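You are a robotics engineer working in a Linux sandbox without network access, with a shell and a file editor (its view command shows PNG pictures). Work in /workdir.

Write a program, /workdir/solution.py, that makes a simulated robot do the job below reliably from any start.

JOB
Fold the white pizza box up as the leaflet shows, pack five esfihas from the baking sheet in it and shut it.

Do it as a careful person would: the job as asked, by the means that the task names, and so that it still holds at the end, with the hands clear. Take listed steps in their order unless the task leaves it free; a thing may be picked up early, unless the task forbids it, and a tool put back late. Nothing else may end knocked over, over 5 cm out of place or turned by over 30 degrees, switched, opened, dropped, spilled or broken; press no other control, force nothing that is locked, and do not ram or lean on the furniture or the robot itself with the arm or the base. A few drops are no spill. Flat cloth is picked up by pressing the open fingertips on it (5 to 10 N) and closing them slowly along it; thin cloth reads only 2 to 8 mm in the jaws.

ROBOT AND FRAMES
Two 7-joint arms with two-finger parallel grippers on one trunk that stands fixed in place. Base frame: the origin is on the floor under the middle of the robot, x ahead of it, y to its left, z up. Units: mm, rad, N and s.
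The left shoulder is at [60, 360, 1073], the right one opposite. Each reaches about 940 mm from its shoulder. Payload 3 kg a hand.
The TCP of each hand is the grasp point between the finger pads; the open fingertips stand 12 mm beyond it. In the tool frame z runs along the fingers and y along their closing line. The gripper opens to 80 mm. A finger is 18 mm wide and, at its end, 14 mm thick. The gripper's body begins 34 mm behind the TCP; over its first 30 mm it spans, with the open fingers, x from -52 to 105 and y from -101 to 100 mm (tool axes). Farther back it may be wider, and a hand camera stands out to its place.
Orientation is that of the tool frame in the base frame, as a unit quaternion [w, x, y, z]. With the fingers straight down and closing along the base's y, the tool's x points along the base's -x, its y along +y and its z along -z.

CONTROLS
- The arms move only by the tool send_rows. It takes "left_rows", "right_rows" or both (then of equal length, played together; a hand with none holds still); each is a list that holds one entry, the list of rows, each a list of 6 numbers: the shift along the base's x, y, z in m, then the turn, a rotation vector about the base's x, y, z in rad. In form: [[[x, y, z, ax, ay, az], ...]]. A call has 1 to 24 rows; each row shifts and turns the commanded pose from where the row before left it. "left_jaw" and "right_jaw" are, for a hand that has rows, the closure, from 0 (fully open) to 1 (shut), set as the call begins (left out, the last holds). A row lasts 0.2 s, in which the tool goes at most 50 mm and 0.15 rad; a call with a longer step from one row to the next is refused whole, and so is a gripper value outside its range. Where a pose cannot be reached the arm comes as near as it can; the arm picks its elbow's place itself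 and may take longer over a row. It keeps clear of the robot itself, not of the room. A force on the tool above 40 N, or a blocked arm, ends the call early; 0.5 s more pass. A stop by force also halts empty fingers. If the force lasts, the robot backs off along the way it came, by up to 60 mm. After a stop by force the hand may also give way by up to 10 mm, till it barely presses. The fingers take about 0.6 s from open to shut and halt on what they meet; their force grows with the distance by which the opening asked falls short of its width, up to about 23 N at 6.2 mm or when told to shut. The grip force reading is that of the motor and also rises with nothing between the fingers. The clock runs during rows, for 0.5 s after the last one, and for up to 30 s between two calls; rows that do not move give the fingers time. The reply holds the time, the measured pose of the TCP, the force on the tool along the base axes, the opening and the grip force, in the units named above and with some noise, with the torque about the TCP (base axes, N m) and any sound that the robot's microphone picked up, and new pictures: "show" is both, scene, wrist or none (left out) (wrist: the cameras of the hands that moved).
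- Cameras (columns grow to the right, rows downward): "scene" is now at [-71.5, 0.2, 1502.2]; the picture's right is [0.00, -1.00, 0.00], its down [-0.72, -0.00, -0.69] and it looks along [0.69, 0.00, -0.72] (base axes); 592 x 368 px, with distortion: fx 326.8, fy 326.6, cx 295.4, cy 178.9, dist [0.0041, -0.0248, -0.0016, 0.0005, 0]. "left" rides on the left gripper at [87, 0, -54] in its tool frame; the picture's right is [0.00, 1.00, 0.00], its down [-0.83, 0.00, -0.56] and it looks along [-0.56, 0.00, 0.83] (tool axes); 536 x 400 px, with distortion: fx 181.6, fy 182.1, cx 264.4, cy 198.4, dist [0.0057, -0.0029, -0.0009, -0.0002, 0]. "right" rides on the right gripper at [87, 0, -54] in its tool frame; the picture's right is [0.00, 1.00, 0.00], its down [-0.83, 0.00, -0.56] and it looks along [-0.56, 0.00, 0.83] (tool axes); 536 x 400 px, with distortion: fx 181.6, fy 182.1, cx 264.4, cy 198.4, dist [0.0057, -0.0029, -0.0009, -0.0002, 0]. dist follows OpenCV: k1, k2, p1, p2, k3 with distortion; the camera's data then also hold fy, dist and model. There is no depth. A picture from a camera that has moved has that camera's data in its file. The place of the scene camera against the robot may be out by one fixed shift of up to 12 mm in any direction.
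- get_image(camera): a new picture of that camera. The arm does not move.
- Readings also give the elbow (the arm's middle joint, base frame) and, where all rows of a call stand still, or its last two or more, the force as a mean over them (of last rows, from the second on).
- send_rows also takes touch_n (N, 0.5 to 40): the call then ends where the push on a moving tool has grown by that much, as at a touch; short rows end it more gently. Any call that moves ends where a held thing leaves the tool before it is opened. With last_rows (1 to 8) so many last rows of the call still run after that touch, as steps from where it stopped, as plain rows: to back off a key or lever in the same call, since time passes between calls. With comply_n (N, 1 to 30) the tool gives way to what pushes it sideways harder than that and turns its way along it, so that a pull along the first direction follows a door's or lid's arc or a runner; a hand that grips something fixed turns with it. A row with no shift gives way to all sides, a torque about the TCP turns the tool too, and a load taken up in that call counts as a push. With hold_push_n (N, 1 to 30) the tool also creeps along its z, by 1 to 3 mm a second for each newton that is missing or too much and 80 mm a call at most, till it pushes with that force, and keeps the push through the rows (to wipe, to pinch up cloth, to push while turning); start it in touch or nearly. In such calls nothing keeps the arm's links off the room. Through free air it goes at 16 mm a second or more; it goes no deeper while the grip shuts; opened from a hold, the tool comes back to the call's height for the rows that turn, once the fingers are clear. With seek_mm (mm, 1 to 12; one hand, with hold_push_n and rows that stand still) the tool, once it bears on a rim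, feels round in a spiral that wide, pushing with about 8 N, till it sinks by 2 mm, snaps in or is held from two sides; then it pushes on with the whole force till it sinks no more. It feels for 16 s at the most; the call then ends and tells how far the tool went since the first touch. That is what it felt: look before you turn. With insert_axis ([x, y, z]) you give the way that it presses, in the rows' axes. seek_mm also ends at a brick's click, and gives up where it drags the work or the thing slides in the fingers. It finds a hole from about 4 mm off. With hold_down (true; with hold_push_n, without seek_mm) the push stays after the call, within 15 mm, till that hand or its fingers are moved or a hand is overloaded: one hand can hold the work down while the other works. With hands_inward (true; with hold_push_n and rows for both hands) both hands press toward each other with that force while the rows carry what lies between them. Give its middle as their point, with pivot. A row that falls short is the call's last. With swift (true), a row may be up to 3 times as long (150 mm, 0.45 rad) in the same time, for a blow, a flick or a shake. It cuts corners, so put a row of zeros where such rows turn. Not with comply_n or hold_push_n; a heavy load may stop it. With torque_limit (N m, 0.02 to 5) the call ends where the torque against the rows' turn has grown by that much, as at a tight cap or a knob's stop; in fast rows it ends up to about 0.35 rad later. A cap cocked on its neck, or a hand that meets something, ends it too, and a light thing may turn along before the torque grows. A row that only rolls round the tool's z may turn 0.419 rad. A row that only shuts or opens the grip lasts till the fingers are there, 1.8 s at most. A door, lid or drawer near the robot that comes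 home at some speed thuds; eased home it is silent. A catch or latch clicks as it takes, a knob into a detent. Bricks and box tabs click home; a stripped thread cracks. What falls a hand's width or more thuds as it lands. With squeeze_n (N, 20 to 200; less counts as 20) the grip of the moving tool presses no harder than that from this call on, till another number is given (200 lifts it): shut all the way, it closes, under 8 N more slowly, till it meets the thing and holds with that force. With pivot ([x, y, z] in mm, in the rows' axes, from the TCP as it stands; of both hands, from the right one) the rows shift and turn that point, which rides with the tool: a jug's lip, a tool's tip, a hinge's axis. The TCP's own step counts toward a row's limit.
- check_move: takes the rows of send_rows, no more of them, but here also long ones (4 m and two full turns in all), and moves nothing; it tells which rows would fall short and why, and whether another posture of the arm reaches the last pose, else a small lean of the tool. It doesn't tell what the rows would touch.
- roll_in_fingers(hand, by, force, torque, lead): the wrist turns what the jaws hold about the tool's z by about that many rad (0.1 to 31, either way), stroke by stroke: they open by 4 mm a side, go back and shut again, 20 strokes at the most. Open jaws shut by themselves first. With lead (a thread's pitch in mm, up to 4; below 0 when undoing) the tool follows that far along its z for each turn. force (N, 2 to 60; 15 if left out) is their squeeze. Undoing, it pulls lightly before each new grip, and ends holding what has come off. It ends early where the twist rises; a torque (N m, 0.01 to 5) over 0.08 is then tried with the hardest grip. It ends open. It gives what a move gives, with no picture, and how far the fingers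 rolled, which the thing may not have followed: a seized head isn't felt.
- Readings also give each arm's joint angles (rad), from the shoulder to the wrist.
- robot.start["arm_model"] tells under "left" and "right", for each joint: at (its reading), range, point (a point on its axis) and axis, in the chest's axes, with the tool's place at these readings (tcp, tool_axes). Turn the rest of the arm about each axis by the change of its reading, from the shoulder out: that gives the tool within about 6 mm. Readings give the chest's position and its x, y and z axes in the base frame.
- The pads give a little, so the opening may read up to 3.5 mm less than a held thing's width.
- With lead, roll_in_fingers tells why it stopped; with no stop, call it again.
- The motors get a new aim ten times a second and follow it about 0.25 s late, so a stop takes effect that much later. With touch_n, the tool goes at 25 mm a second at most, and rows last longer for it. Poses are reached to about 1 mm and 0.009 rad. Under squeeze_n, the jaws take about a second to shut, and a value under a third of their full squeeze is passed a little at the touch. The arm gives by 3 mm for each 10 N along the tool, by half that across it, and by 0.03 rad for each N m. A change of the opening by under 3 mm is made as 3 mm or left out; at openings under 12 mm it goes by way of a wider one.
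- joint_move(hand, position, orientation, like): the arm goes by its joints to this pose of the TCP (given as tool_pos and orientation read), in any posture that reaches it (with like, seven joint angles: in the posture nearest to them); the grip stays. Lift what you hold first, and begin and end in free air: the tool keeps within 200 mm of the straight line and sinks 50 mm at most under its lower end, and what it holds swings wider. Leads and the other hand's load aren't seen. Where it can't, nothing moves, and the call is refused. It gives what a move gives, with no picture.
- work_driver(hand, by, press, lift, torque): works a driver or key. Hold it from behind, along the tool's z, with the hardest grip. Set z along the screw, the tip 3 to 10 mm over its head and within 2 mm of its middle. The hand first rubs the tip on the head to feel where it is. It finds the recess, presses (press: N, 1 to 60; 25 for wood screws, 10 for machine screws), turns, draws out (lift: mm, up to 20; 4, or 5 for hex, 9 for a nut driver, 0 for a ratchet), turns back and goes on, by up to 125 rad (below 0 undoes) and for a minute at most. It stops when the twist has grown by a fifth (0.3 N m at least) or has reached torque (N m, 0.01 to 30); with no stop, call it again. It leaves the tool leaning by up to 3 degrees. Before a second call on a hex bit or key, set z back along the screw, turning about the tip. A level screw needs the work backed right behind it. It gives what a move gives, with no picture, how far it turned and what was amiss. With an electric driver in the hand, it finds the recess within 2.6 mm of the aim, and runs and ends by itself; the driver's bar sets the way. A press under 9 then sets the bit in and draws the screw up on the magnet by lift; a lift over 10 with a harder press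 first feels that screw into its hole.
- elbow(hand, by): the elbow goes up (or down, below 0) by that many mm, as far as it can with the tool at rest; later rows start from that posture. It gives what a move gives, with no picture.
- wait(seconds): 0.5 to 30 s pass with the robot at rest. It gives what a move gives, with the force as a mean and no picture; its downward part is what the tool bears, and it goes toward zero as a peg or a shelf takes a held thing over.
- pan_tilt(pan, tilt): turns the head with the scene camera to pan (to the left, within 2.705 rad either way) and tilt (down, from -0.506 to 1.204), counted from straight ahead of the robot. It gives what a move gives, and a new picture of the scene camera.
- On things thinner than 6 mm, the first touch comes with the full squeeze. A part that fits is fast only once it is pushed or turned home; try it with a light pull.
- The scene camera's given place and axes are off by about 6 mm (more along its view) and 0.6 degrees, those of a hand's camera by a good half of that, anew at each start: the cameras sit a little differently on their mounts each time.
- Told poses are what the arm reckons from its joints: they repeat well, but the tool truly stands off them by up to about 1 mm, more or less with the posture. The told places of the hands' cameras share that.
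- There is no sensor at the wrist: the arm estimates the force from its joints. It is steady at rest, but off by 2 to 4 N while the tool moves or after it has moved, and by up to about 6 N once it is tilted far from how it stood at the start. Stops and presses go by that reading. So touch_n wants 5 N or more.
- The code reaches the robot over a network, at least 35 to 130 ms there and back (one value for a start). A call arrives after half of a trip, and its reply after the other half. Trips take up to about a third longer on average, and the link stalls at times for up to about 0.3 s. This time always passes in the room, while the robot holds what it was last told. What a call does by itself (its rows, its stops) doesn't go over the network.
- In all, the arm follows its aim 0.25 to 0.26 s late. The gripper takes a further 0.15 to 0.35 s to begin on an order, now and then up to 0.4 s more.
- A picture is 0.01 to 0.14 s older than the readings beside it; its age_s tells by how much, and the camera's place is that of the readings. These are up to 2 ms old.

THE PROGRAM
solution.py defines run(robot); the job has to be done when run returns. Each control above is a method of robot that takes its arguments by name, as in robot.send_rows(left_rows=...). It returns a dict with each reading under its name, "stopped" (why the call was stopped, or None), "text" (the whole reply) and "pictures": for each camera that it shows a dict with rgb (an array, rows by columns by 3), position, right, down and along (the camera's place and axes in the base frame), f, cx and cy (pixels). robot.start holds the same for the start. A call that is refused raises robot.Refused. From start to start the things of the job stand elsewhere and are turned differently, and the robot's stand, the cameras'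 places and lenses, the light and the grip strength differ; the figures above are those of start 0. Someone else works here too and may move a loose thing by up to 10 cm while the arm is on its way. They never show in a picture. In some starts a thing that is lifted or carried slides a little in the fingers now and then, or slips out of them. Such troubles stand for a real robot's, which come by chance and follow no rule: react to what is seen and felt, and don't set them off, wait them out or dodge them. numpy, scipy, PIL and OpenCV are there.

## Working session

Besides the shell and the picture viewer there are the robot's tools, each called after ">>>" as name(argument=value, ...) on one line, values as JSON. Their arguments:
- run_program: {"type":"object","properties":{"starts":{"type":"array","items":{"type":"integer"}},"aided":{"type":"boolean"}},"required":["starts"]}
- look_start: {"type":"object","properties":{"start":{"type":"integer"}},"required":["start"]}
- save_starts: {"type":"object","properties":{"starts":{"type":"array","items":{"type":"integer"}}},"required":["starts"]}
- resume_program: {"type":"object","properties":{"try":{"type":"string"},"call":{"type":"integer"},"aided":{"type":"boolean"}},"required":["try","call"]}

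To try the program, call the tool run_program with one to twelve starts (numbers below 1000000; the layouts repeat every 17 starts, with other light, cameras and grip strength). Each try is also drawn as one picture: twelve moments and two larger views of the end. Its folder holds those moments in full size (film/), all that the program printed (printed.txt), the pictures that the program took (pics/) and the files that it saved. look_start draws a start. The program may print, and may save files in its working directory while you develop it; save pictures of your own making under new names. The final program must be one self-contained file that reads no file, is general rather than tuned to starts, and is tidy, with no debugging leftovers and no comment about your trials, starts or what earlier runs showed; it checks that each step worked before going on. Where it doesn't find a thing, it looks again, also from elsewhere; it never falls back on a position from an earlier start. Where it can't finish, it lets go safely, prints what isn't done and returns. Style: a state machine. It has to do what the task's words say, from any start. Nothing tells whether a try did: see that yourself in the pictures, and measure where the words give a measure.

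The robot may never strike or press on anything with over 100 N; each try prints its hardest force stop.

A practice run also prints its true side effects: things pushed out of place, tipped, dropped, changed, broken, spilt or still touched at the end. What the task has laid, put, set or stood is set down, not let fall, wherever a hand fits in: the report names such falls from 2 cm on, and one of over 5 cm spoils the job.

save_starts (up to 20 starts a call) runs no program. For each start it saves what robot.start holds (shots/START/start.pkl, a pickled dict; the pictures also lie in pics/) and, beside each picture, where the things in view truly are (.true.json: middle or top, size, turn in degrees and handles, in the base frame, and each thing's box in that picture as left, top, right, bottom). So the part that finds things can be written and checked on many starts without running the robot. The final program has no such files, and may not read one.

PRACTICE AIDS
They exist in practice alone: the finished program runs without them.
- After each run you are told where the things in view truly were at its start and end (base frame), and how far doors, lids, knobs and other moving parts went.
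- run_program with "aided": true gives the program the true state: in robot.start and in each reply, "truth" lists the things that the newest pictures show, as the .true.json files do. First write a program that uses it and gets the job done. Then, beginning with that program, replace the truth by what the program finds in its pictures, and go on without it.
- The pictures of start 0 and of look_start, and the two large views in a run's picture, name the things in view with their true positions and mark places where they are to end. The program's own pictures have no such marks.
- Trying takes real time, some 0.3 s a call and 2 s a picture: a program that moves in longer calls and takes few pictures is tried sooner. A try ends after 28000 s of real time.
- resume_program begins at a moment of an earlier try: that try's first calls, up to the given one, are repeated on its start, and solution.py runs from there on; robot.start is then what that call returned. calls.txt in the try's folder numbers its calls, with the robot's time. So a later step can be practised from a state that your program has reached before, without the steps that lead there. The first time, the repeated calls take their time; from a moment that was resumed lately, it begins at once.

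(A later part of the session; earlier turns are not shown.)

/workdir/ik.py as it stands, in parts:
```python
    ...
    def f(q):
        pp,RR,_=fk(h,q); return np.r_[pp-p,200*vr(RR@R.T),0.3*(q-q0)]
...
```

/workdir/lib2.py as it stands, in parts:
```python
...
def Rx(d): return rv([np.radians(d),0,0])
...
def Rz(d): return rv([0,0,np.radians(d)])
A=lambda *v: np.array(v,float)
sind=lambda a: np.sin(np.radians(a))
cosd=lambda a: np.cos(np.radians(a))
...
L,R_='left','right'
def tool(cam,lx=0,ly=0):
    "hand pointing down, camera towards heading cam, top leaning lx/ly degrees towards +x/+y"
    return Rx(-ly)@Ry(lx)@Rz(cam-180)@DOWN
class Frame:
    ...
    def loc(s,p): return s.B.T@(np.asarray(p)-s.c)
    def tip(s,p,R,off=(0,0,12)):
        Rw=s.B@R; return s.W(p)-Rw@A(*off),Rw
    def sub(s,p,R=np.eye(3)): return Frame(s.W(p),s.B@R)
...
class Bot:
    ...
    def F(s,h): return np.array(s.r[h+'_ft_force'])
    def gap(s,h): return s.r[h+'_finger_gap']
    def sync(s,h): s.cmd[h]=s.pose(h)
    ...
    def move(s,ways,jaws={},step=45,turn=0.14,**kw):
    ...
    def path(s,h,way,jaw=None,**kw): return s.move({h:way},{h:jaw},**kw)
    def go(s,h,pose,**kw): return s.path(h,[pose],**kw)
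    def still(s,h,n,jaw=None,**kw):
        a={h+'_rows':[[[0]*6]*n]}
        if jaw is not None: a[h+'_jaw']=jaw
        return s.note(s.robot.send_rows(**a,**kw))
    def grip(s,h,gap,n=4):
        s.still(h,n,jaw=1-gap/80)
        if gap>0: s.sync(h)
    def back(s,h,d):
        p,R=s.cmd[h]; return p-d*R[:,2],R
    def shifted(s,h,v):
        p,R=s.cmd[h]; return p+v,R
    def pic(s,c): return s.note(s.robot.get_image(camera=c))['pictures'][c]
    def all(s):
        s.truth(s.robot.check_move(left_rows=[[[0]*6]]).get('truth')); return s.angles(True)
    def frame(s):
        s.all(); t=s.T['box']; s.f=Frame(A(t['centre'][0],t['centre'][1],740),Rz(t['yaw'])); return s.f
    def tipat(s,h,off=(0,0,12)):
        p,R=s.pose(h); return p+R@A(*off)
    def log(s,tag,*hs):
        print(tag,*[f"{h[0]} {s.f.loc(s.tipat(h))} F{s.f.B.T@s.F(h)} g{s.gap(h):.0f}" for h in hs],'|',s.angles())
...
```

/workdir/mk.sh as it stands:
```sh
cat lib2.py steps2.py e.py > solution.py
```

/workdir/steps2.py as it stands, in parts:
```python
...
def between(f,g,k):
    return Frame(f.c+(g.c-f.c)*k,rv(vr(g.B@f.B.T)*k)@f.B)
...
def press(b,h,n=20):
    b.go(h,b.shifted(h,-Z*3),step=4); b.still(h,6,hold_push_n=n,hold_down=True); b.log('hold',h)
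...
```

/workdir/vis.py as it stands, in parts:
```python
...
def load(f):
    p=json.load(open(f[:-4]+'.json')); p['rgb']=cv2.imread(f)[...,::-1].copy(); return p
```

>>> resume_program(try="047_start13", call=77, aided=true)

```text
start 13: the program ran to its end; ended at 139 s after 13 calls; force stops 0; side effects: esfiha box right side is still touched; picture: runs/048_start13/film.png
truly, at the start (base frame, mm): white pizza box middle [590.0, 247.0, 741.0], turned -6.0 degrees; esfiha middle [684.0, -195.0, 753.0], turned 75.0 degrees; white pizza box inside top [590.0, 249.0, 743.0], turned -6.0 degrees; esfiha middle [604.0, -242.0, 753.0], turned 5.0 degrees; esfiha middle [589.0, -78.0, 753.0], turned -75.0 degrees; esfiha middle [596.0, -160.0, 753.0], turned 145.0 degrees; esfiha middle [676.0, -110.0, 753.0], turned -145.0 degrees; white pizza box back wall middle [603.0, 369.0, 741.0], turned to -0.0 degrees (shut 90.0, open 0.0); white pizza box left side middle [473.0, 260.0, 741.0], turned to 0.0 degrees (shut 90.0, open 0.0); baking sheet middle [638.0, -156.0, 745.0], turned 5.0 degrees; white pizza box right side middle [706.0, 234.0, 741.0], turned to 0.0 degrees (shut 90.0, open 0.0); white pizza box left back ear middle [487.0, 381.0, 741.0], turned to 0.0 degrees (shut 90.0, open 0.0); white pizza box front wall middle [576.0, 126.0, 741.0], turned to -0.0 degrees (shut 90.0, open 0.0); white pizza box right back ear middle [719.0, 355.0, 741.0], turned to 0.0 degrees (shut 90.0, open 0.0); white pizza box wall top middle [573.0, 102.0, 741.0], turned to 0.0 degrees (shut 90.0, open 0.0); white pizza box left front ear middle [460.0, 137.0, 741.0], turned to 0.0 degrees (shut 90.0, open 0.0)
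truly, at the end (base frame, mm): white pizza box middle [538.0, 232.0, 741.0], turned 42.0 degrees; esfiha middle [684.0, -195.0, 753.0], turned 75.0 degrees; white pizza box inside top [537.0, 233.0, 743.0], turned 42.0 degrees; esfiha middle [604.0, -242.0, 753.0], turned 5.0 degrees; esfiha middle [589.0, -78.0, 753.0], turned -75.0 degrees; esfiha middle [596.0, -160.0, 753.0], turned 145.0 degrees; esfiha middle [676.0, -110.0, 753.0], turned -145.0 degrees; white pizza box right back ear middle [525.0, 355.0, 762.0], turned to 85.5 degrees (shut 90.0, open 0.0); white pizza box right side middle [610.0, 297.0, 762.0], turned to 90.2 degrees (shut 90.0, open 0.0); white pizza box inner wall middle [612.0, 151.0, 793.0], turned to 31.9 degrees (shut 90.0, open 0.0); white pizza box left front ear middle [549.0, 107.0, 768.0], turned to 86.8 degrees (shut 90.0, open 0.0); white pizza box wall top middle [623.0, 139.0, 777.0], turned to 55.6 degrees (shut 90.0, open 0.0); white pizza box front wall middle [616.0, 147.0, 758.0], turned to 51.9 degrees (shut 90.0, open 0.0); white pizza box back wall middle [456.0, 322.0, 742.0], turned to 0.3 degrees (shut 90.0, open 0.0); white pizza box left side middle [464.0, 163.0, 762.0], turned to 76.0 degrees (shut 90.0, open 0.0); white pizza box left back ear middle [413.0, 252.0, 767.0], turned to 86.7 degrees (shut 90.0, open 0.0)
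truly, parts that move: white pizza box back wall turns from 90 (shut) to 0 (open) degrees: -0 at the start, -0 to 0.3 on the way, 0.3 at the end; white pizza box left side turns from 90 (shut) to 0 (open) degrees: 0 at the start, 0 to 92.3 on the way, 76 at the end; white pizza box right side turns from 90 (shut) to 0 (open) degrees: 0 at the start, 0 to 90.5 on the way, 90.2 at the end; white pizza box left back ear turns from 90 (shut) to 0 (open) degrees: 0 at the start, 0 to 86.8 on the way, 86.7 at the end; white pizza box front wall turns from 90 (shut) to 0 (open) degrees: -0 at the start, -0 to 91.7 on the way, 51.9 at the end; white pizza box right back ear turns from 90 (shut) to 0 (open) degrees: 0 at the start, 0 to 85.5 on the way, 85.5 at the end; white pizza box wall top turns from 90 (shut) to 0 (open) degrees: 0 at the start, 0 to 98.1 on the way, 55.6 at the end; white pizza box left front ear turns from 90 (shut) to 0 (open) degrees: 0 at the start, 0 to 112 on the way, 86.8 at the end
c [-56.9 -83.1  35.9] F [-0.1 -4.4  8.6] g39 LFE=92 WT=87 IW=19 FW=91 LS=89 box 538 233 741 y42 t0
c [-56.6 -86.1  29.5] F [-0.2 -1.9 10.7] g33 WT=97 IW=22 FW=91 box 538 233 741 y42 t0
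c [-56.3 -88.3  25.1] F [ 0.5 -1.2 11. ] g29 WT=98 IW=32 FW=91 box 538 233 741 y42 t0
c [-56.4 -92.2  25.2] F [ 1.4 -0.7  7.2] g22 LFE=90 WT=98 IW=46 FW=91 box 538 233 741 y42 t0
c [-56.1 -95.2  25. ] F [ 2.8 -1.3  5.7] g17 WT=97 IW=57 FW=90 box 538 232 741 y42 t0
c [-56.4 -95.7  25.4] F [5.5 1.1 4.6] g16 WT=97 IW=59 FW=90 box 538 232 741 y42 t0
shut [-56.4 -95.9  25.4] F [3.6 1.1 7.1] g16 WT=97 IW=59 FW=90 box 538 232 741 y42 t0
time_s: 135.6
left_tool_pos: [572.4, 337.7, 756.5]
left_orientation: [0.002, 0.395, 0.918, 0.006]
left_ft_force: [-1.6, 2.8, 20.0]
left_mean force: [-1.53, 2.69, 19.28]
left_still pressing with: 20
left_torque: [0.22, 0.22, -0.38]
left_finger_gap: 2.7
left_gripper_force: 27.7
left_joint angles: [-0.
open r [-56.2 -94.9  27.4] F[ 0.5 -1.   5.1] g30 | WT=90 IW=47 FW=87 box 538 232 741 y42 t0
off r [-58.1 -97.9  92.1] F[ 0.3 -1.2  1.5] g30 | LFE=87 WT=56 IW=32 FW=52 LS=76 RFE=87 box 538 232 741 y42 t0
LFE=87 RBE=86 RS=90 WT=56 IW=32 FW=52 LS=76 RFE=87 box 538 232 741 y42 t0
```

```bash
cd /workdir; cat > e.py <<'E'
def lg(b,tag,h=R_):
    print(tag,b.f.loc(b.tipat(h)),'F',b.f.B.T@b.F(h),'g%.1f/%.0f'%(b.gap(h),b.r[h+'_gripper_force']),[b.T[k]['now'] for k in ('front wall','wall top','inner wall')], b.r['text'].split('time_s')[0][:100])
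def run(robot):
    b=Bot(robot); f=b.frame(); h=R_; x=-56
    b.cmd[h]=(b.cmd[h][0]-Z*2.4,b.cmd[h][1])
    for g,z in ((39,34),(35,24),(31,14),(27,10),(24,12)):
        b.go(h,f.tip((x,-102.5+max(g,9)/2,z),tool(180)),jaw=1-g/80,step=4); lg(b,'c')
    b.still(h,5,jaw=1); lg(b,'shut')
    for dz,t in ((2,0),(4,0),(4,5),(4,10),(4,0),(4,-8),(4,5),(7,5)):
        b.go(h,f.tip((x,-102.5+b.gap(h)/2,12+dz),tool(180)@Rx(-t)),step=2,turn=0.05); lg(b,'w%d %d'%(dz,t))
    b.pic(h)
    b.grip(h,30); b.log('open',h); b.go(h,b.shifted(h,Z*70)); b.log('off',h)
    print(b.all()); b.pic(R_)
E
./mk.sh
```

```text
(no output)
```

>>> resume_program(try="047_start13", call=77, aided=true)

```text
start 13: the program ran to its end; ended at 148 s after 20 calls; force stops 0; side effects: esfiha box right side is still touched; picture: runs/049_start13/film.png
truly, at the start (base frame, mm): white pizza box middle [590.0, 247.0, 741.0], turned -6.0 degrees; esfiha middle [684.0, -195.0, 753.0], turned 75.0 degrees; white pizza box inside top [590.0, 249.0, 743.0], turned -6.0 degrees; esfiha middle [604.0, -242.0, 753.0], turned 5.0 degrees; esfiha middle [589.0, -78.0, 753.0], turned -75.0 degrees; esfiha middle [596.0, -160.0, 753.0], turned 145.0 degrees; esfiha middle [676.0, -110.0, 753.0], turned -145.0 degrees; white pizza box back wall middle [603.0, 369.0, 741.0], turned to -0.0 degrees (shut 90.0, open 0.0); white pizza box left side middle [473.0, 260.0, 741.0], turned to 0.0 degrees (shut 90.0, open 0.0); baking sheet middle [638.0, -156.0, 745.0], turned 5.0 degrees; white pizza box right side middle [706.0, 234.0, 741.0], turned to 0.0 degrees (shut 90.0, open 0.0); white pizza box left back ear middle [487.0, 381.0, 741.0], turned to 0.0 degrees (shut 90.0, open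 0.0); white pizza box front wall middle [576.0, 126.0, 741.0], turned to -0.0 degrees (shut 90.0, open 0.0); white pizza box right back ear middle [719.0, 355.0, 741.0], turned to 0.0 degrees (shut 90.0, open 0.0); white pizza box wall top middle [573.0, 102.0, 741.0], turned to 0.0 degrees (shut 90.0, open 0.0); white pizza box left front ear middle [460.0, 137.0, 741.0], turned to 0.0 degrees (shut 90.0, open 0.0)
truly, at the end (base frame, mm): white pizza box middle [538.0, 232.0, 741.0], turned 42.0 degrees; esfiha middle [684.0, -195.0, 753.0], turned 75.0 degrees; white pizza box inside top [537.0, 233.0, 743.0], turned 42.0 degrees; esfiha middle [604.0, -242.0, 753.0], turned 5.0 degrees; esfiha middle [589.0, -78.0, 753.0], turned -75.0 degrees; esfiha middle [596.0, -160.0, 753.0], turned 145.0 degrees; esfiha middle [676.0, -110.0, 753.0], turned -145.0 degrees; white pizza box right back ear middle [525.0, 355.0, 762.0], turned to 85.5 degrees (shut 90.0, open 0.0); white pizza box right side middle [610.0, 297.0, 762.0], turned to 90.1 degrees (shut 90.0, open 0.0); white pizza box left front ear middle [551.0, 107.0, 766.0], turned to 84.5 degrees (shut 90.0, open 0.0); white pizza box inner wall middle [610.0, 154.0, 786.0], turned to 59.4 degrees (shut 90.0, open 0.0); white pizza box wall top middle [623.0, 139.0, 777.0], turned to 52.4 degrees (shut 90.0, open 0.0); white pizza box front wall middle [615.0, 147.0, 758.0], turned to 52.4 degrees (shut 90.0, open 0.0); white pizza box back wall middle [456.0, 322.0, 742.0], turned to 0.5 degrees (shut 90.0, open 0.0); white pizza box left side middle [465.0, 164.0, 762.0], turned to 80.8 degrees (shut 90.0, open 0.0); white pizza box left back ear middle [415.0, 253.0, 765.0], turned to 86.7 degrees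 (shut 90.0, open 0.0)
truly, parts that move: white pizza box back wall turns from 90 (shut) to 0 (open) degrees: -0 at the start, -0 to 0.5 on the way, 0.5 at the end; white pizza box left side turns from 90 (shut) to 0 (open) degrees: 0 at the start, 0 to 92.2 on the way, 80.8 at the end; white pizza box right side turns from 90 (shut) to 0 (open) degrees: 0 at the start, 0 to 90.5 on the way, 90.1 at the end; white pizza box left back ear turns from 90 (shut) to 0 (open) degrees: 0 at the start, 0 to 86.7 on the way, 86.7 at the end; white pizza box front wall turns from 90 (shut) to 0 (open) degrees: -0 at the start, -0 to 90.7 on the way, 52.4 at the end; white pizza box right back ear turns from 90 (shut) to 0 (open) degrees: 0 at the start, 0 to 85.5 on the way, 85.5 at the end; white pizza box wall top turns from 90 (shut) to 0 (open) degrees: 0 at the start, 0 to 98.4 on the way, 52.4 at the end; white pizza box left front ear turns from 90 (shut) to 0 (open) degrees: 0 at the start, 0 to 91.8 on the way, 84.5 at the end
c [-56.9 -83.1  35.9] F [-0.1 -4.4  8.6] g38.6/0 [90.7, 86.7, 18.6] 
c [-56.6 -85.2  27.7] F [ 0.9 -1.4 10.2] g35.1/1 [90.6, 97.0, 23.0] 
c [-56.3 -86.9  19.8] F [ 1.2 -1.8 11.7] g32.0/2 [90.6, 98.4, 36.6] 
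c [-56.3 -89.6  14.4] F [ 0.6 -2.9 10.6] g27.3/4 [90.6, 98.1, 48.9] 
c [-56.3 -90.2  14.4] F [ 3.5 -2.5  6.1] g25.4/6 [90.6, 97.6, 52.1] 
shut [-56.6 -92.3  14.6] F [ 2.5 -5.2  5.6] g21.1/26 [90.4, 93.1, 63.1] 
w2 0 [-56.9 -92.4  14.6] F [ 3.8 -2.9  2.7] g20.7/25 [90.2, 91.7, 65.4] 
w4 0 [-57.5 -92.4  14.5] F [ 4.8 -1.7  0.1] g20.3/25 [90.0, 90.9, 66.8] 
w4 5 [-58.1 -93.8  15.3] F [-2.2 -4.2  1.5] g16.8/25 [88.3, 84.0, 80.0] 
w4 10 [-58.3 -95.2  16. ] F [-1.5 -3.4  1.9] g14.0/18 [88.6, 75.6, 93.6] 
w4 0 [-57.9 -94.9  16.1] F [-2.  -1.5  3. ] g14.0/18 [90.2, 72.6, 96.7] 
w4 -8 [-57.8 -95.9  17.1] F [-2.5 -5.7  4.1] g15.6/23 [90.7, 71.5, 98.1] 
w4 5 [-57.8 -96.6  17.8] F [-1.5 -5.8  5.1] g9.8/28 [90.0, 67.9, 112.0] 
w7 5 [-57.9 -96.7  17.9] F [ 4.8 -2.  -0.2] g9.8/28 [90.0, 67.9, 112.0] 
open r [-57.9 -96.8  18.9] F[2.7 1.2 3.7] g30 | WT=68 IW=86 FW=87 LS=88 box 537 232 741 y42 t0
off r [-58.8 -97.5  87.9] F[0.8 0.1 1.9] g30 | LFE=84 WT=52 IW=59 FW=52 LS=81 box 538 232 741 y42 t0
LFE=84 RBE=86 RS=90 WT=52 IW=59 FW=52 LS=81 LBE=87 box 538 232 741 y42 t0
```

```bash
cd /workdir
cat > e.py <<'E'
def lg(b,tag,h=R_):
    print(tag,b.f.loc(b.tipat(h)),'F',b.f.B.T@b.F(h),'g%.1f/%.0f'%(b.gap(h),b.r[h+'_gripper_force']),[b.T[k]['now'] for k in ('front wall','wall top','inner wall')], [l for l in b.r['text'].split('\n') if not l.startswith(('left','right','time','chest','head'))])
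def run(robot):
    b=Bot(robot); f=b.frame(); h=R_; x=-56
    b.cmd[h]=(b.cmd[h][0]-Z*2.4,b.cmd[h][1])
    W=lambda g,z,t: f.tip((x,-102.5+g/2,z),tool(180)@Rx(-t))
    for g,z,t in ((39,34,0),(36,23,-2),(33,14,-5),(30,13,-8)):
        b.go(h,W(g,z,t),jaw=1-g/80,step=4); lg(b,'c')
    b.go(h,W(24,14,-8),jaw=1,step=1); lg(b,'shut')
    for z,t in ((15,-3),(16,2),(16,5),(16,0),(15,-6),(14,-12),(14,0)):
        b.go(h,W(b.gap(h),z,t),step=2,turn=0.05); lg(b,'w%d %d'%(z,t))
    b.pic(h)
    b.grip(h,30); b.log('open',h); b.go(h,b.shifted(h,Z*70)); b.log('off',h)
    print(b.all()); b.pic(R_)
E
./mk.sh
```

```text
(no output)
```

>>> resume_program(try="047_start13", call=77, aided=true)

```text
start 13: the program ran to its end; ended at 146 s after 18 calls; force stops 0; side effects: esfiha box right side is still touched; picture: runs/050_start13/film.png
truly, at the start (base frame, mm): white pizza box middle [590.0, 247.0, 741.0], turned -6.0 degrees; esfiha middle [684.0, -195.0, 753.0], turned 75.0 degrees; white pizza box inside top [590.0, 249.0, 743.0], turned -6.0 degrees; esfiha middle [604.0, -242.0, 753.0], turned 5.0 degrees; esfiha middle [589.0, -78.0, 753.0], turned -75.0 degrees; esfiha middle [596.0, -160.0, 753.0], turned 145.0 degrees; esfiha middle [676.0, -110.0, 753.0], turned -145.0 degrees; white pizza box back wall middle [603.0, 369.0, 741.0], turned to -0.0 degrees (shut 90.0, open 0.0); white pizza box left side middle [473.0, 260.0, 741.0], turned to 0.0 degrees (shut 90.0, open 0.0); baking sheet middle [638.0, -156.0, 745.0], turned 5.0 degrees; white pizza box right side middle [706.0, 234.0, 741.0], turned to 0.0 degrees (shut 90.0, open 0.0); white pizza box left back ear middle [487.0, 381.0, 741.0], turned to 0.0 degrees (shut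 90.0, open 0.0); white pizza box front wall middle [576.0, 126.0, 741.0], turned to -0.0 degrees (shut 90.0, open 0.0); white pizza box right back ear middle [719.0, 355.0, 741.0], turned to 0.0 degrees (shut 90.0, open 0.0); white pizza box wall top middle [573.0, 102.0, 741.0], turned to 0.0 degrees (shut 90.0, open 0.0); white pizza box left front ear middle [460.0, 137.0, 741.0], turned to 0.0 degrees (shut 90.0, open 0.0)
truly, at the end (base frame, mm): white pizza box middle [539.0, 231.0, 741.0], turned 43.0 degrees; esfiha middle [684.0, -195.0, 753.0], turned 75.0 degrees; white pizza box inside top [538.0, 233.0, 743.0], turned 43.0 degrees; esfiha middle [604.0, -242.0, 753.0], turned 5.0 degrees; esfiha middle [589.0, -78.0, 753.0], turned -75.0 degrees; esfiha middle [596.0, -160.0, 753.0], turned 145.0 degrees; esfiha middle [676.0, -110.0, 753.0], turned -145.0 degrees; white pizza box right back ear middle [525.0, 355.0, 762.0], turned to 85.4 degrees (shut 90.0, open 0.0); white pizza box right side middle [610.0, 297.0, 762.0], turned to 90.1 degrees (shut 90.0, open 0.0); white pizza box left front ear middle [550.0, 106.0, 768.0], turned to 86.4 degrees (shut 90.0, open 0.0); white pizza box inner wall middle [611.0, 153.0, 788.0], turned to 51.9 degrees (shut 90.0, open 0.0); white pizza box wall top middle [624.0, 139.0, 777.0], turned to 54.5 degrees (shut 90.0, open 0.0); white pizza box front wall middle [616.0, 147.0, 758.0], turned to 52.1 degrees (shut 90.0, open 0.0); white pizza box back wall middle [456.0, 321.0, 742.0], turned to 0.3 degrees (shut 90.0, open 0.0); white pizza box left side middle [464.0, 163.0, 762.0], turned to 76.0 degrees (shut 90.0, open 0.0); white pizza box left back ear middle [413.0, 251.0, 767.0], turned to 86.6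 degrees (shut 90.0, open 0.0)
truly, parts that move: white pizza box back wall turns from 90 (shut) to 0 (open) degrees: -0 at the start, -0 to 0.3 on the way, 0.3 at the end; white pizza box left side turns from 90 (shut) to 0 (open) degrees: 0 at the start, 0 to 92.2 on the way, 76 at the end; white pizza box right side turns from 90 (shut) to 0 (open) degrees: 0 at the start, 0 to 90.5 on the way, 90.1 at the end; white pizza box left back ear turns from 90 (shut) to 0 (open) degrees: 0 at the start, 0 to 86.7 on the way, 86.6 at the end; white pizza box front wall turns from 90 (shut) to 0 (open) degrees: -0 at the start, -0 to 90.8 on the way, 52.1 at the end; white pizza box right back ear turns from 90 (shut) to 0 (open) degrees: 0 at the start, 0 to 85.5 on the way, 85.4 at the end; white pizza box wall top turns from 90 (shut) to 0 (open) degrees: 0 at the start, 0 to 98.3 on the way, 54.5 at the end; white pizza box left front ear turns from 90 (shut) to 0 (open) degrees: 0 at the start, 0 to 92.5 on the way, 86.4 at the end
c [-56.7 -83.3  36.3] F [ 0.9 -2.8  8.9] g38.6/0 [90.7, 85.6, 19.5] []
c [-56.6 -85.   27.1] F [-0.4 -2.4 10.2] g35.9/1 [90.7, 97.5, 23.9] []
c [-56.2 -87.3  19.5] F [ 0.1 -4.4 13.1] g34.3/4 [90.7, 98.3, 37.7] []
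c [-56.2 -89.8  17.2] F [-0.2 -5.5 10. ] g31.2/6 [90.7, 98.0, 46.5] []
shut [-56.2 -92.4  17.2] F [-0.8 -6.   8.9] g23.8/25 [90.7, 95.8, 58.7] []
w15 -3 [-56.3 -92.   18. ] F [ 0.7 -4.9  8.4] g21.1/24 [90.7, 94.2, 61.0] []
w16 2 [-56.4 -93.5  19. ] F [ 0.5 -6.9  8.5] g17.9/22 [88.6, 92.4, 66.6] []
w16 5 [-56.3 -94.2  19.1] F [ 1.  -3.6  7.8] g16.8/18 [88.3, 88.5, 72.9] []
w16 0 [-56.4 -94.2  19.9] F [-1.  -5.4  9.4] g17.2/19 [89.3, 85.9, 75.6] []
w15 -6 [-56.5 -94.4  20.4] F [-3.1 -7.2 12.8] g17.9/22 [90.7, 81.9, 79.6] []
w14 -12 [-56.2 -94.9  20. ] F [-3.4 -7.5 15.4] g20.7/28 [90.8, 81.4, 80.4] []
w14 0 [-56.4 -95.5  19.5] F [ 0.  -7.3 13.2] g12.5/24 [90.7, 70.1, 101.0] []
open r [-57.9 -91.6  13.9] F[1.8 2.1 3. ] g30 | IW=75 FW=87 LS=87 box 539 232 741 y43 t0
off r [-58.6 -91.9  82.9] F[ 0.5 -0.3  2.2] g30 | LFE=86 WT=54 IW=52 FW=52 LS=76 box 539 231 741 y43 t0
LFE=86 RBE=85 RS=90 WT=54 IW=52 FW=52 LS=76 LBE=87 RW=1 box 539 231 741 y43 t0
```

```bash
cd /workdir; cat > e.py <<'E'
def lg(b,tag,h=R_):
    print(tag,b.f.loc(b.tipat(h)),'F',b.f.B.T@b.F(h),'g%.1f/%.0f'%(b.gap(h),b.r[h+'_gripper_force']),[b.T[k]['now'] for k in ('front wall','wall top','inner wall')], *[l for l in b.r['text'].split('\n') if not l.startswith(('left','right','time','chest','head'))])
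def run(robot):
    b=Bot(robot); f=b.frame(); h=R_; x=-56
    b.cmd[h]=(b.cmd[h][0]-Z*2.4,b.cmd[h][1])
    W=lambda g,z,t: f.tip((x,-103.5+g/2,z),tool(180)@Rx(-t))
    for g,z,t in ((39,34,0),(36,22,-2),(33,11,-4),(29,8,-6),(29,12,-6)):
        b.go(h,W(g,z,t),jaw=1-g/80,step=4)
    lg(b,'c')
    b.go(h,W(23,13,-6),jaw=1,step=1); lg(b,'shut')
    for i in range(5):
        z=f.loc(b.tipat(h))[2]
        b.go(h,W(max(9.4,b.gap(h)-5),z+1.5,6),step=2,turn=0.06); lg(b,'up')
        g=b.gap(h); z=f.loc(b.tipat(h))[2]
        b.go(h,W(g+2,z,-10),step=2,turn=0.08); lg(b,'back')
        if g<11.5: break
    b.go(h,W(13,z-5,-12),step=2,turn=0.08); lg(b,'press')
    b.go(h,W(9.4,z-8,0),step=2,turn=0.08); lg(b,'press')
    b.go(h,W(9.4,z-1,0),step=2,turn=0.08); lg(b,'ease')
    b.pic(h)
    b.grip(h,30); b.log('open',h); b.go(h,b.shifted(h,Z*70)); b.log('off',h)
    print(b.all()); b.pic(R_)
E
./mk.sh
```

```text
(no output)
```

>>> resume_program(try="047_start13", call=77, aided=true)

```text
start 13: the program ran to its end; ended at 147 s after 19 calls; force stops 0; side effects: esfiha box right side is still touched; picture: runs/051_start13/film.png
truly, at the start (base frame, mm): white pizza box middle [590.0, 247.0, 741.0], turned -6.0 degrees; esfiha middle [684.0, -195.0, 753.0], turned 75.0 degrees; white pizza box inside top [590.0, 249.0, 743.0], turned -6.0 degrees; esfiha middle [604.0, -242.0, 753.0], turned 5.0 degrees; esfiha middle [589.0, -78.0, 753.0], turned -75.0 degrees; esfiha middle [596.0, -160.0, 753.0], turned 145.0 degrees; esfiha middle [676.0, -110.0, 753.0], turned -145.0 degrees; white pizza box back wall middle [603.0, 369.0, 741.0], turned to -0.0 degrees (shut 90.0, open 0.0); white pizza box left side middle [473.0, 260.0, 741.0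], turned to 0.0 degrees (shut 90.0, open 0.0); baking sheet middle [638.0, -156.0, 745.0], turned 5.0 degrees; white pizza box right side middle [706.0, 234.0, 741.0], turned to 0.0 degrees (shut 90.0, open 0.0); white pizza box left back ear middle [487.0, 381.0, 741.0], turned to 0.0 degrees (shut 90.0, open 0.0); white pizza box front wall middle [576.0, 126.0, 741.0], turned to -0.0 degrees (shut 90.0, open 0.0); white pizza box right back ear middle [719.0, 355.0, 741.0], turned to 0.0 degrees (shut 90.0, open 0.0); white pizza box wall top middle [573.0, 102.0, 741.0], turned to 0.0 degrees (shut 90.0, open 0.0); white pizza box left front ear middle [460.0, 137.0, 741.0], turned to 0.0 degrees (shut 90.0, open 0.0)
truly, at the end (base frame, mm): white pizza box middle [537.0, 232.0, 741.0], turned 42.0 degrees; esfiha middle [684.0, -195.0, 753.0], turned 75.0 degrees; white pizza box inside top [536.0, 233.0, 743.0], turned 42.0 degrees; esfiha middle [604.0, -242.0, 753.0], turned 5.0 degrees; esfiha middle [589.0, -78.0, 753.0], turned -75.0 degrees; esfiha middle [596.0, -160.0, 753.0], turned 145.0 degrees; esfiha middle [676.0, -110.0, 753.0], turned -145.0 degrees; white pizza box right back ear middle [525.0, 355.0, 762.0], turned to 85.5 degrees (shut 90.0, open 0.0); white pizza box right side middle [609.0, 296.0, 762.0], turned to 90.2 degrees (shut 90.0, open 0.0); white pizza box left front ear middle [550.0, 111.0, 763.0], turned to 89.5 degrees (shut 90.0, open 0.0); white pizza box wall top middle [603.0, 158.0, 783.0], turned to 80.2 degrees (shut 90.0, open 0.0); white pizza box inner wall middle [600.0, 161.0, 764.0], turned to 98.7 degrees (shut 90.0, open 0.0); white pizza box front wall middle [605.0, 156.0, 762.0], turned to 89.4 degrees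 (shut 90.0, open 0.0); white pizza box back wall middle [455.0, 323.0, 742.0], turned to 0.3 degrees (shut 90.0, open 0.0); white pizza box left side middle [465.0, 167.0, 762.0], turned to 88.5 degrees (shut 90.0, open 0.0); white pizza box left back ear middle [416.0, 256.0, 762.0], turned to 86.7 degrees (shut 90.0, open 0.0)
truly, parts that move: white pizza box back wall turns from 90 (shut) to 0 (open) degrees: -0 at the start, -0 to 0.3 on the way, 0.3 at the end; white pizza box left side turns from 90 (shut) to 0 (open) degrees: 0 at the start, 0 to 92.2 on the way, 88.5 at the end; white pizza box right side turns from 90 (shut) to 0 (open) degrees: 0 at the start, 0 to 90.5 on the way, 90.2 at the end; white pizza box left back ear turns from 90 (shut) to 0 (open) degrees: 0 at the start, 0 to 86.7 on the way, 86.7 at the end; white pizza box front wall turns from 90 (shut) to 0 (open) degrees: -0 at the start, -0 to 90.7 on the way, 89.4 at the end; white pizza box right back ear turns from 90 (shut) to 0 (open) degrees: 0 at the start, 0 to 85.5 on the way, 85.5 at the end; white pizza box wall top turns from 90 (shut) to 0 (open) degrees: 0 at the start, 0 to 98.2 on the way, 80.2 at the end; white pizza box left front ear turns from 90 (shut) to 0 (open) degrees: 0 at the start, 0 to 92.8 on the way, 89.5 at the end
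c [-56.2 -89.8  13.3] F [ 3.2 -3.4  4.3] g30.0/4 [90.6, 97.9, 50.3]
shut [-56.9 -92.4  13.8] F [ 1.9 -3.2  5.5] g22.6/23 [90.7, 88.4, 69.4]
up [-57.1 -95.5  15.2] F [ 1.  -2.6  4.2] g13.3/23 [88.8, 74.3, 96.1]
back [-57.4 -97.3  16.6] F [ -3.5 -12.2  14.8] g14.8/27 [90.7, 68.8, 104.5]
up [-57.4 -98.2  16.8] F [3.3 1.3 0.8] g10.1/26 [90.0, 68.3, 111.7]
   ['heard: click, click']
back [-58.6 -99.9  16.1] F [-0.7 -5.   3.9] g10.9/28 [90.6, 79.9, 100.7] heard: click, click
press [ -58.2 -100.2   15.9] F [-6.3 -7.6 13.7] g11.7/28 [90.6, 80.5, 100.1]
press [-57.9 -98.7  14.9] F [-3.   1.  15.6] g9.4/24 [89.6, 80.5, 100.1]
ease [-57.9 -98.8  15. ] F [4.9 0.8 1.6] g9.4/24 [89.6, 80.5, 100.1]
open r [-58.1 -98.7  15.3] F[2.1 1.3 1.4] g30 | WT=80 IW=99 LS=88 box 537 232 741 y42 t0
off r [-58.4 -99.   85.9] F[ 1.3 -0.4  1.4] g30 | box 537 232 741 y42 t0
LFE=90 RBE=86 RS=90 WT=80 IW=99 FW=89 LS=88 LBE=87 box 537 232 741 y42 t0
```

```bash
cd /workdir
cp e.py tmp/e_rock.py; tail -8 runs/051_start13/calls.txt; cat ik.py | head -50; python3 -c "
import pickle
s=pickle.load(open('shots/13/start.pkl','rb'))
m=s['arm_model']
for h in m: print(h,[j['range'] for j in m[h]['joints']] if 'joints' in m[h] else m[h])
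"
```

```text
89 141.6 s send_rows
90 142.8 s send_rows
91 144.1 s send_rows
92 144.2 s get_image
93 145.9 s send_rows
94 147.1 s send_rows
95 147.1 s check_move
96 147.2 s get_image
import pickle,numpy as np
from lib import *
from scipy.optimize import least_squares
S=pickle.load(open('shots/13/start.pkl','rb')); M=S['arm_model']
def chain(h):
    m=M[h]; J=[dict(at=a,range=r,point=p,axis=x) for a,r,p,x in zip(m['at'],m['range'],m['point'],m['axis'])]
    return m,J
def fk(h,q):
    m,J=chain(h); R=np.eye(3); t=np.zeros(3); pts=[]
    for j,qi in zip(J,q):
        p=np.array(j['point']); pts.append(R@p+t)
        Rj=rv(np.array(j['axis'])*(qi-j['at'])); t=t+R@(p-Rj@p); R=R@Rj
    c=np.array(S['chest position'])
    return R@np.array(m['tcp'])+t+c, R@np.array(m['tool_axes']).T, np.array(pts)+c
def ik(h,p,R,q0=None):
    m,J=chain(h); lo=np.array([j['range'][0] for j in J])+0.05; hi=np.array([j['range'][1] for j in J])-0.05
    q0=np.array([j['at'] for j in J]) if q0 is None else q0
    def f(q):
        pp,RR,_=fk(h,q); return np.r_[pp-p,200*vr(RR@R.T),0.3*(q-q0)]
    r=least_squares(f,np.clip(q0,lo+1e-3,hi-1e-3),bounds=(lo,hi),max_nfev=60)
    return np.linalg.norm(r.fun[:6]),r.x
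if __name__=='__main__':
    print(M['left'].keys() if isinstance(M['left'],dict) else M['left'])
    m,J=chain('left'); print([j['range'] for j in J]); print(fk('left',[j['at'] for j in J])[:2])
left {'at': [0.06754, -0.0562, 0.08919, 2.16508, 0.00576, 1.03306, 0.15324], 'range': [[-2.86234, 2.86234], [-1.72788, 1.72788], [-2.86234, 2.86234], [0.10472, 3.03687], [-2.86234, 2.86234], [-0.57596, 3.12414], [-3.64774, 2.07694]], 'point': [[60.0, 360.0, 0.0], [60.0, 360.0, 0.0], [42.3, 361.2, 315.5], [123.6, 348.3, 320.1], [491.2, 291.0, 194.1], [491.2, 291.0, 194.1], [578.1, 277.6, 87.0]], 'axis': [[0.0, 0.0, -1.0], [0.0674, 0.9977, 0.0], [0.0561, -0.0038, -0.9984], [0.1558, 0.9878, 0.005], [-0.8485, 0.1312, 0.5127], [0.1529, 0.9882, 0.0001], [0.0006, -0.0002, 1.0]], 'slides': [False, False, False, False, False, False, False], 'tcp': [578.0, 277.6, -13.0], 'tool_axes': [[-1.0, 0.0003, 0.0006], [0.0003, 1.0, 0.0002], [-0.0006, 0.0002, -1.0]]}
right {'at': [0.31276, -0.1782, 0.09547, 2.32425, 0.02007, 0.99519, 0.39584], 'range': [[-2.86234, 2.86234], [-1.72788, 1.72788], [-2.86234, 2.86234], [0.10472, 3.03687], [-2.86234, 2.86234], [-0.57596, 3.12414], [-3.64774, 2.07694]], 'point': [[60.0, -360.0, 0.0], [60.0, -360.0, 0.0], [6.7, -377.2, 311.0], [81.2, -344.9, 325.6], [419.2, -201.9, 185.6], [419.2, -201.9, 185.6], [500.3, -168.0, 78.6]], 'axis': [[0.0, 0.0, 1.0], [-0.3077, 0.9515, 0.0], [-0.1687, -0.0546, 0.9842], [-0.3956, 0.9183, -0.0169], [0.7739, 0.3233, -0.5445], [-0.3855, 0.9227, 0.0], [-0.0003, -0.0001, -1.0]], 'slides': [False, False, False, False, False, False, False], 'tcp': [500.3, -168.0, -21.4], 'tool_axes': [[-1.0, 0.0001, 0.0003], [0.0001, 1.0, -0.0001], [-0.0003, -0.0001, -1.0]]}
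```

```bash
cd /workdir; sed -i 's/from lib import/from lib2 import/' ik.py
cat >> steps2.py <<'E'
def holder(f,x=-57,z=15): return f.tip((x,-98.3,z),tool(180))
def pitched(f,t): return f.sub((0,-103,0),Rx(t)).sub((0,103,0))
def flap_pose(f,be,ph,rt=15,back=0,x=0):
    O=A(x,101.6+233.4*cosd(be),1.4+233.4*sind(be))
    return f.tip(O+(rt+back)*A(0,cosd(ph),sind(ph)),tool(180,ly=90-ph))
def raise_lid(b,f0,f):
    b.go(L,b.shifted(L,Z*10)); b.grip(L,40); b.go(L,b.shifted(L,Z*100)); b.sync(L)
    b.go(L,flap_pose(f,25,60,back=120),jaw=0)
    b.path(R_,[holder(between(f0,f,k).sub((0,0,2))) for k in (.33,.66,1)],step=15); b.f=f; b.log('moved',R_)
    b.go(R_,holder(pitched(f,25)),turn=0.08); b.log('pitched',R_); print(b.all())
    b.sync(L)
    g=pitched(f,21)
    b.path(L,[flap_pose(g,0,12,back=60),flap_pose(g,0,12)],step=25); b.log('at',L); b.pic(L)
    b.grip(L,0,5); b.log('shut',L)
    b.move({R_:[holder(f)],L:[flap_pose(f,35,45)]},step=20,turn=0.08); press(b,R_)
    b.path(L,[flap_pose(f,a,a+5) for a in (50,65,80,93)],step=30); b.log('up',L,R_)
    b.path(L,[flap_pose(f,a,p) for a,p in ((80,100),(65,110),(50,125),(35,140),(30,150))],step=30); b.log('flap',L,R_); print(b.all())
    b.go(L,flap_pose(f,42,108),step=30); b.grip(L,40); b.go(L,b.back(L,60)); b.log('off',L); print(b.all())
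E
cat > e.py <<'E'
def run(robot):
    b=Bot(robot); f0=b.frame(); f=Frame(A(540,200,740),Rz(0))
    raise_lid(b,f0,f); b.pic('scene')
E
./mk.sh
```

```text
(no output)
```

>>> resume_program(try="051_start13", call=91, aided=true)

```text
start 13: the program ran to its end; ended at 173 s after 22 calls; force stops 0; side effects: esfiha box front is still touched; esfiha box inner is still touched; picture: runs/052_start13/film.png
truly, at the start (base frame, mm): white pizza box middle [590.0, 247.0, 741.0], turned -6.0 degrees; esfiha middle [684.0, -195.0, 753.0], turned 75.0 degrees; white pizza box inside top [590.0, 249.0, 743.0], turned -6.0 degrees; esfiha middle [604.0, -242.0, 753.0], turned 5.0 degrees; esfiha middle [589.0, -78.0, 753.0], turned -75.0 degrees; esfiha middle [596.0, -160.0, 753.0], turned 145.0 degrees; esfiha middle [676.0, -110.0, 753.0], turned -145.0 degrees; white pizza box back wall middle [603.0, 369.0, 741.0], turned to -0.0 degrees (shut 90.0, open 0.0); white pizza box left side middle [473.0, 260.0, 741.0], turned to 0.0 degrees (shut 90.0, open 0.0); baking sheet middle [638.0, -156.0, 745.0], turned 5.0 degrees; white pizza box right side middle [706.0, 234.0, 741.0], turned to 0.0 degrees (shut 90.0, open 0.0); white pizza box left back ear middle [487.0, 381.0, 741.0], turned to 0.0 degrees (shut 90.0, open 0.0); white pizza box front wall middle [576.0, 126.0, 741.0], turned to -0.0 degrees (shut 90.0, open 0.0); white pizza box right back ear middle [719.0, 355.0, 741.0], turned to 0.0 degrees (shut 90.0, open 0.0); white pizza box wall top middle [573.0, 102.0, 741.0], turned to 0.0 degrees (shut 90.0, open 0.0); white pizza box left front ear middle [460.0, 137.0, 741.0], turned to 0.0 degrees (shut 90.0, open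 0.0)
truly, at the end (base frame, mm): white pizza box middle [539.0, 202.0, 741.0], turned 0.0 degrees; esfiha middle [684.0, -195.0, 753.0], turned 75.0 degrees; white pizza box inside top [539.0, 204.0, 743.0], turned 0.0 degrees; esfiha middle [604.0, -242.0, 753.0], turned 5.0 degrees; esfiha middle [589.0, -78.0, 753.0], turned -75.0 degrees; esfiha middle [596.0, -160.0, 753.0], turned 145.0 degrees; esfiha middle [676.0, -110.0, 753.0], turned -145.0 degrees; white pizza box left front ear middle [469.0, 103.0, 763.0], turned to 89.5 degrees (shut 90.0, open 0.0); white pizza box inner wall middle [540.0, 107.0, 763.0], turned to 100.0 degrees (shut 90.0, open 0.0); white pizza box front wall middle [540.0, 100.0, 762.0], turned to 89.8 degrees (shut 90.0, open 0.0); white pizza box wall top middle [540.0, 104.0, 783.0], turned to 80.5 degrees (shut 90.0, open 0.0); white pizza box left side middle [442.0, 201.0, 762.0], turned to 88.6 degrees (shut 90.0, open 0.0); white pizza box lid flap middle [537.0, 509.0, 870.0], turned to 58.3 degrees (shut 90.0, open 0.0); white pizza box lid middle [538.0, 426.0, 804.0], turned to 11.4 degrees (shut 90.0, open 0.0); white pizza box right side middle [636.0, 203.0, 762.0], turned to 88.5 degrees (shut 90.0, open 0.0); white pizza box left back ear middle [465.0, 301.0, 762.0], turned to 86.9 degrees (shut 90.0, open 0.0)
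truly, parts that move: white pizza box back wall turns from 90 (shut) to 0 (open) degrees: -0 at the start, -0.3 to 0.3 on the way, -0.1 at the end; white pizza box left side turns from 90 (shut) to 0 (open) degrees: 0 at the start, 0 to 92.2 on the way, 88.6 at the end; white pizza box right side turns from 90 (shut) to 0 (open) degrees: 0 at the start, 0 to 90.5 on the way, 88.5 at the end; white pizza box left back ear turns from 90 (shut) to 0 (open) degrees: 0 at the start, 0 to 86.9 on the way, 86.9 at the end; white pizza box front wall turns from 90 (shut) to 0 (open) degrees: -0 at the start, -0 to 90.7 on the way, 89.8 at the end; white pizza box right back ear turns from 90 (shut) to 0 (open) degrees: 0 at the start, 0 to 85.5 on the way, 85.4 at the end; white pizza box wall top turns from 90 (shut) to 0 (open) degrees: 0 at the start, 0 to 98.2 on the way, 80.5 at the end; white pizza box left front ear turns from 90 (shut) to 0 (open) degrees: 0 at the start, 0 to 92.8 on the way, 89.5 at the end
moved r [-56.4 -99.1  17.8] F[-0.3  0.8  0.8] g9 | box 539 200 744 y0 t0
pitched r [ -56.6 -105.9   16. ] F[ 0.5  2.  -0.2] g9 | LID=-2 box 539 190 784 y0 t25
LFE=90 RS=89 IW=100 FW=90 WT=80 LS=88 RFE=90 LBE=87 LID=-2 box 539 190 784 y0 t25
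at l [  0.3 317.4 166.3] F[ 0.8  0.6 -1.4] g80 | box 539 190 784 y0 t24
shut l [  0.4 317.6 166.6] F[ 0.9  0.7 -1.1] g2 | FL=13 box 539 190 783 y0 t24
hold r [-56.3 -98.1  15.3] F[-2.1 -5.8 21.1] g9 | LID=21 FL=6 box 539 201 742 y0 t1
up l [  0.   87.  249.2] F[-0.3  0.4 -0.7] g2 r [-55.8 -97.6  15.1] F[-2.1 -2.6 20.5] g9 | LID=34 FL=-1 box 538 202 744 y1 t1
flap l [ -0.2 291.5 125.9] F[-1.8  2.4  2.8] g2 r [-55.6 -97.   15.1] F[-1.7 -2.  20.3] g9 | LID=14 FL=117 box 539 202 741 y0 t0
LFE=90 IW=100 FW=90 WT=80 LS=89 RFE=90 LID=14 FL=117 box 539 202 741 y0 t0
off l [ -0.5 251.9 228.4] F[-0.2 -1.2  0.6] g41 | LID=11 FL=58 box 539 202 741 y0 t0
LFE=90 RS=89 IW=100 FW=90 WT=80 LS=89 RFE=90 LID=11 FL=58 box 539 202 741 y0 t0
```

```bash
cd /workdir
python3 - <<'E'
s=open('steps2.py').read()
s=s[:s.index('def raise_lid')]
s+='''def polar(r,a): return A(0,101.6+r*cosd(a),1.4+r*sind(a))
def backhand(f,p,lean=48,g=80):
    return f.tip(p,tool(180,ly=lean),(0,-g/2-13.3,12))
def raise_lid(b,f0,f):
    d=A(0,cosd(42),sind(42)); n=A(0,-sind(42),cosd(42))
    E=lambda t,be: f.loc(pitched(f,t).W(polar(263,be)))
    b.go(L,b.shifted(L,Z*10)); b.grip(L,40); b.go(L,b.shifted(L,Z*100)); b.sync(L)
    b.go(L,backhand(f,E(25,-4)+40*d-25*n),jaw=0); b.sync(L)
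    b.path(R_,[holder(between(f0,f,k).sub((0,0,2))) for k in (.33,.66,1)],step=15); b.f=f; b.log('moved',R_)
    b.go(R_,holder(pitched(f,25)),turn=0.08); b.log('pitched',R_)
    b.go(L,backhand(f,E(25,-4)-25*d-25*n),step=25); b.log('at',L)
    st=[(19,6),(13,16),(6,27),(0,37)]
    b.move({R_:[holder(pitched(f,t)) for t,a in st],L:[backhand(f,E(t,a)-25*d) for t,a in st]},step=20,turn=0.08); press(b,R_)
    b.path(L,[backhand(f,polar(*p)) for p in ((238,50),(236,65),(236,80),(236,93),(170,93),(115,94))],step=30); b.log('up',L,R_); print(b.all())
    b.path(L,[backhand(f,polar(*p)) for p in ((112,102),(110,110))],step=10); b.log('pushed',L,R_); print(b.all())
    b.path(L,[backhand(f,polar(*p)) for p in ((115,98),(236,95),(236,80),(236,65),(238,48),(290,42))],step=35); b.log('off',L); print(b.all())
def lid_frame(b,f):
    t=b.T['lid']; lam=t['now']; m=f.loc(A(*t['centre']))
    bs=np.arange(0,95,.25); e=[np.hypot(101.6+41.3*cosd(a)+96*cosd(a+lam)-m[1],1.4+41.3*sind(a)+96*sind(a+lam)-m[2]) for a in bs]
    be=bs[np.argmin(e)]; print('BW %.0f LID %.0f'%(be,lam)); return f.sub(polar(41.3,be),Rx(be+lam)),be,lam
def fold_flap(b,f):
    g,be,lam=lid_frame(b,f); a=be+lam*.82
    b.path(L,[flap_pose(f,a,a,back=70)],step=35); b.sync(L); b.go(L,flap_pose(f,a,a,rt=14),step=25); b.grip(L,0,5); b.log('shut',L)
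    b.path(L,[flap_pose(f,q,p,rt=14) for q,p in ((a,a+30),(45,110),(40,135),(35,155))],step=30); b.log('flap',L,R_); print(b.all())
    b.go(L,flap_pose(f,48,112),step=30); b.grip(L,40); b.go(L,b.back(L,60)); b.log('off',L); print(b.all())
'''
open('steps2.py','w').write(s)
E
cat > e.py <<'E'
def run(robot):
    b=Bot(robot); f0=b.frame(); f=Frame(A(540,200,740),Rz(0))
    raise_lid(b,f0,f); f=b.frame(); fold_flap(b,f); lid_frame(b,f); b.pic('scene')
E
./mk.sh
```

```text
(no output)
```

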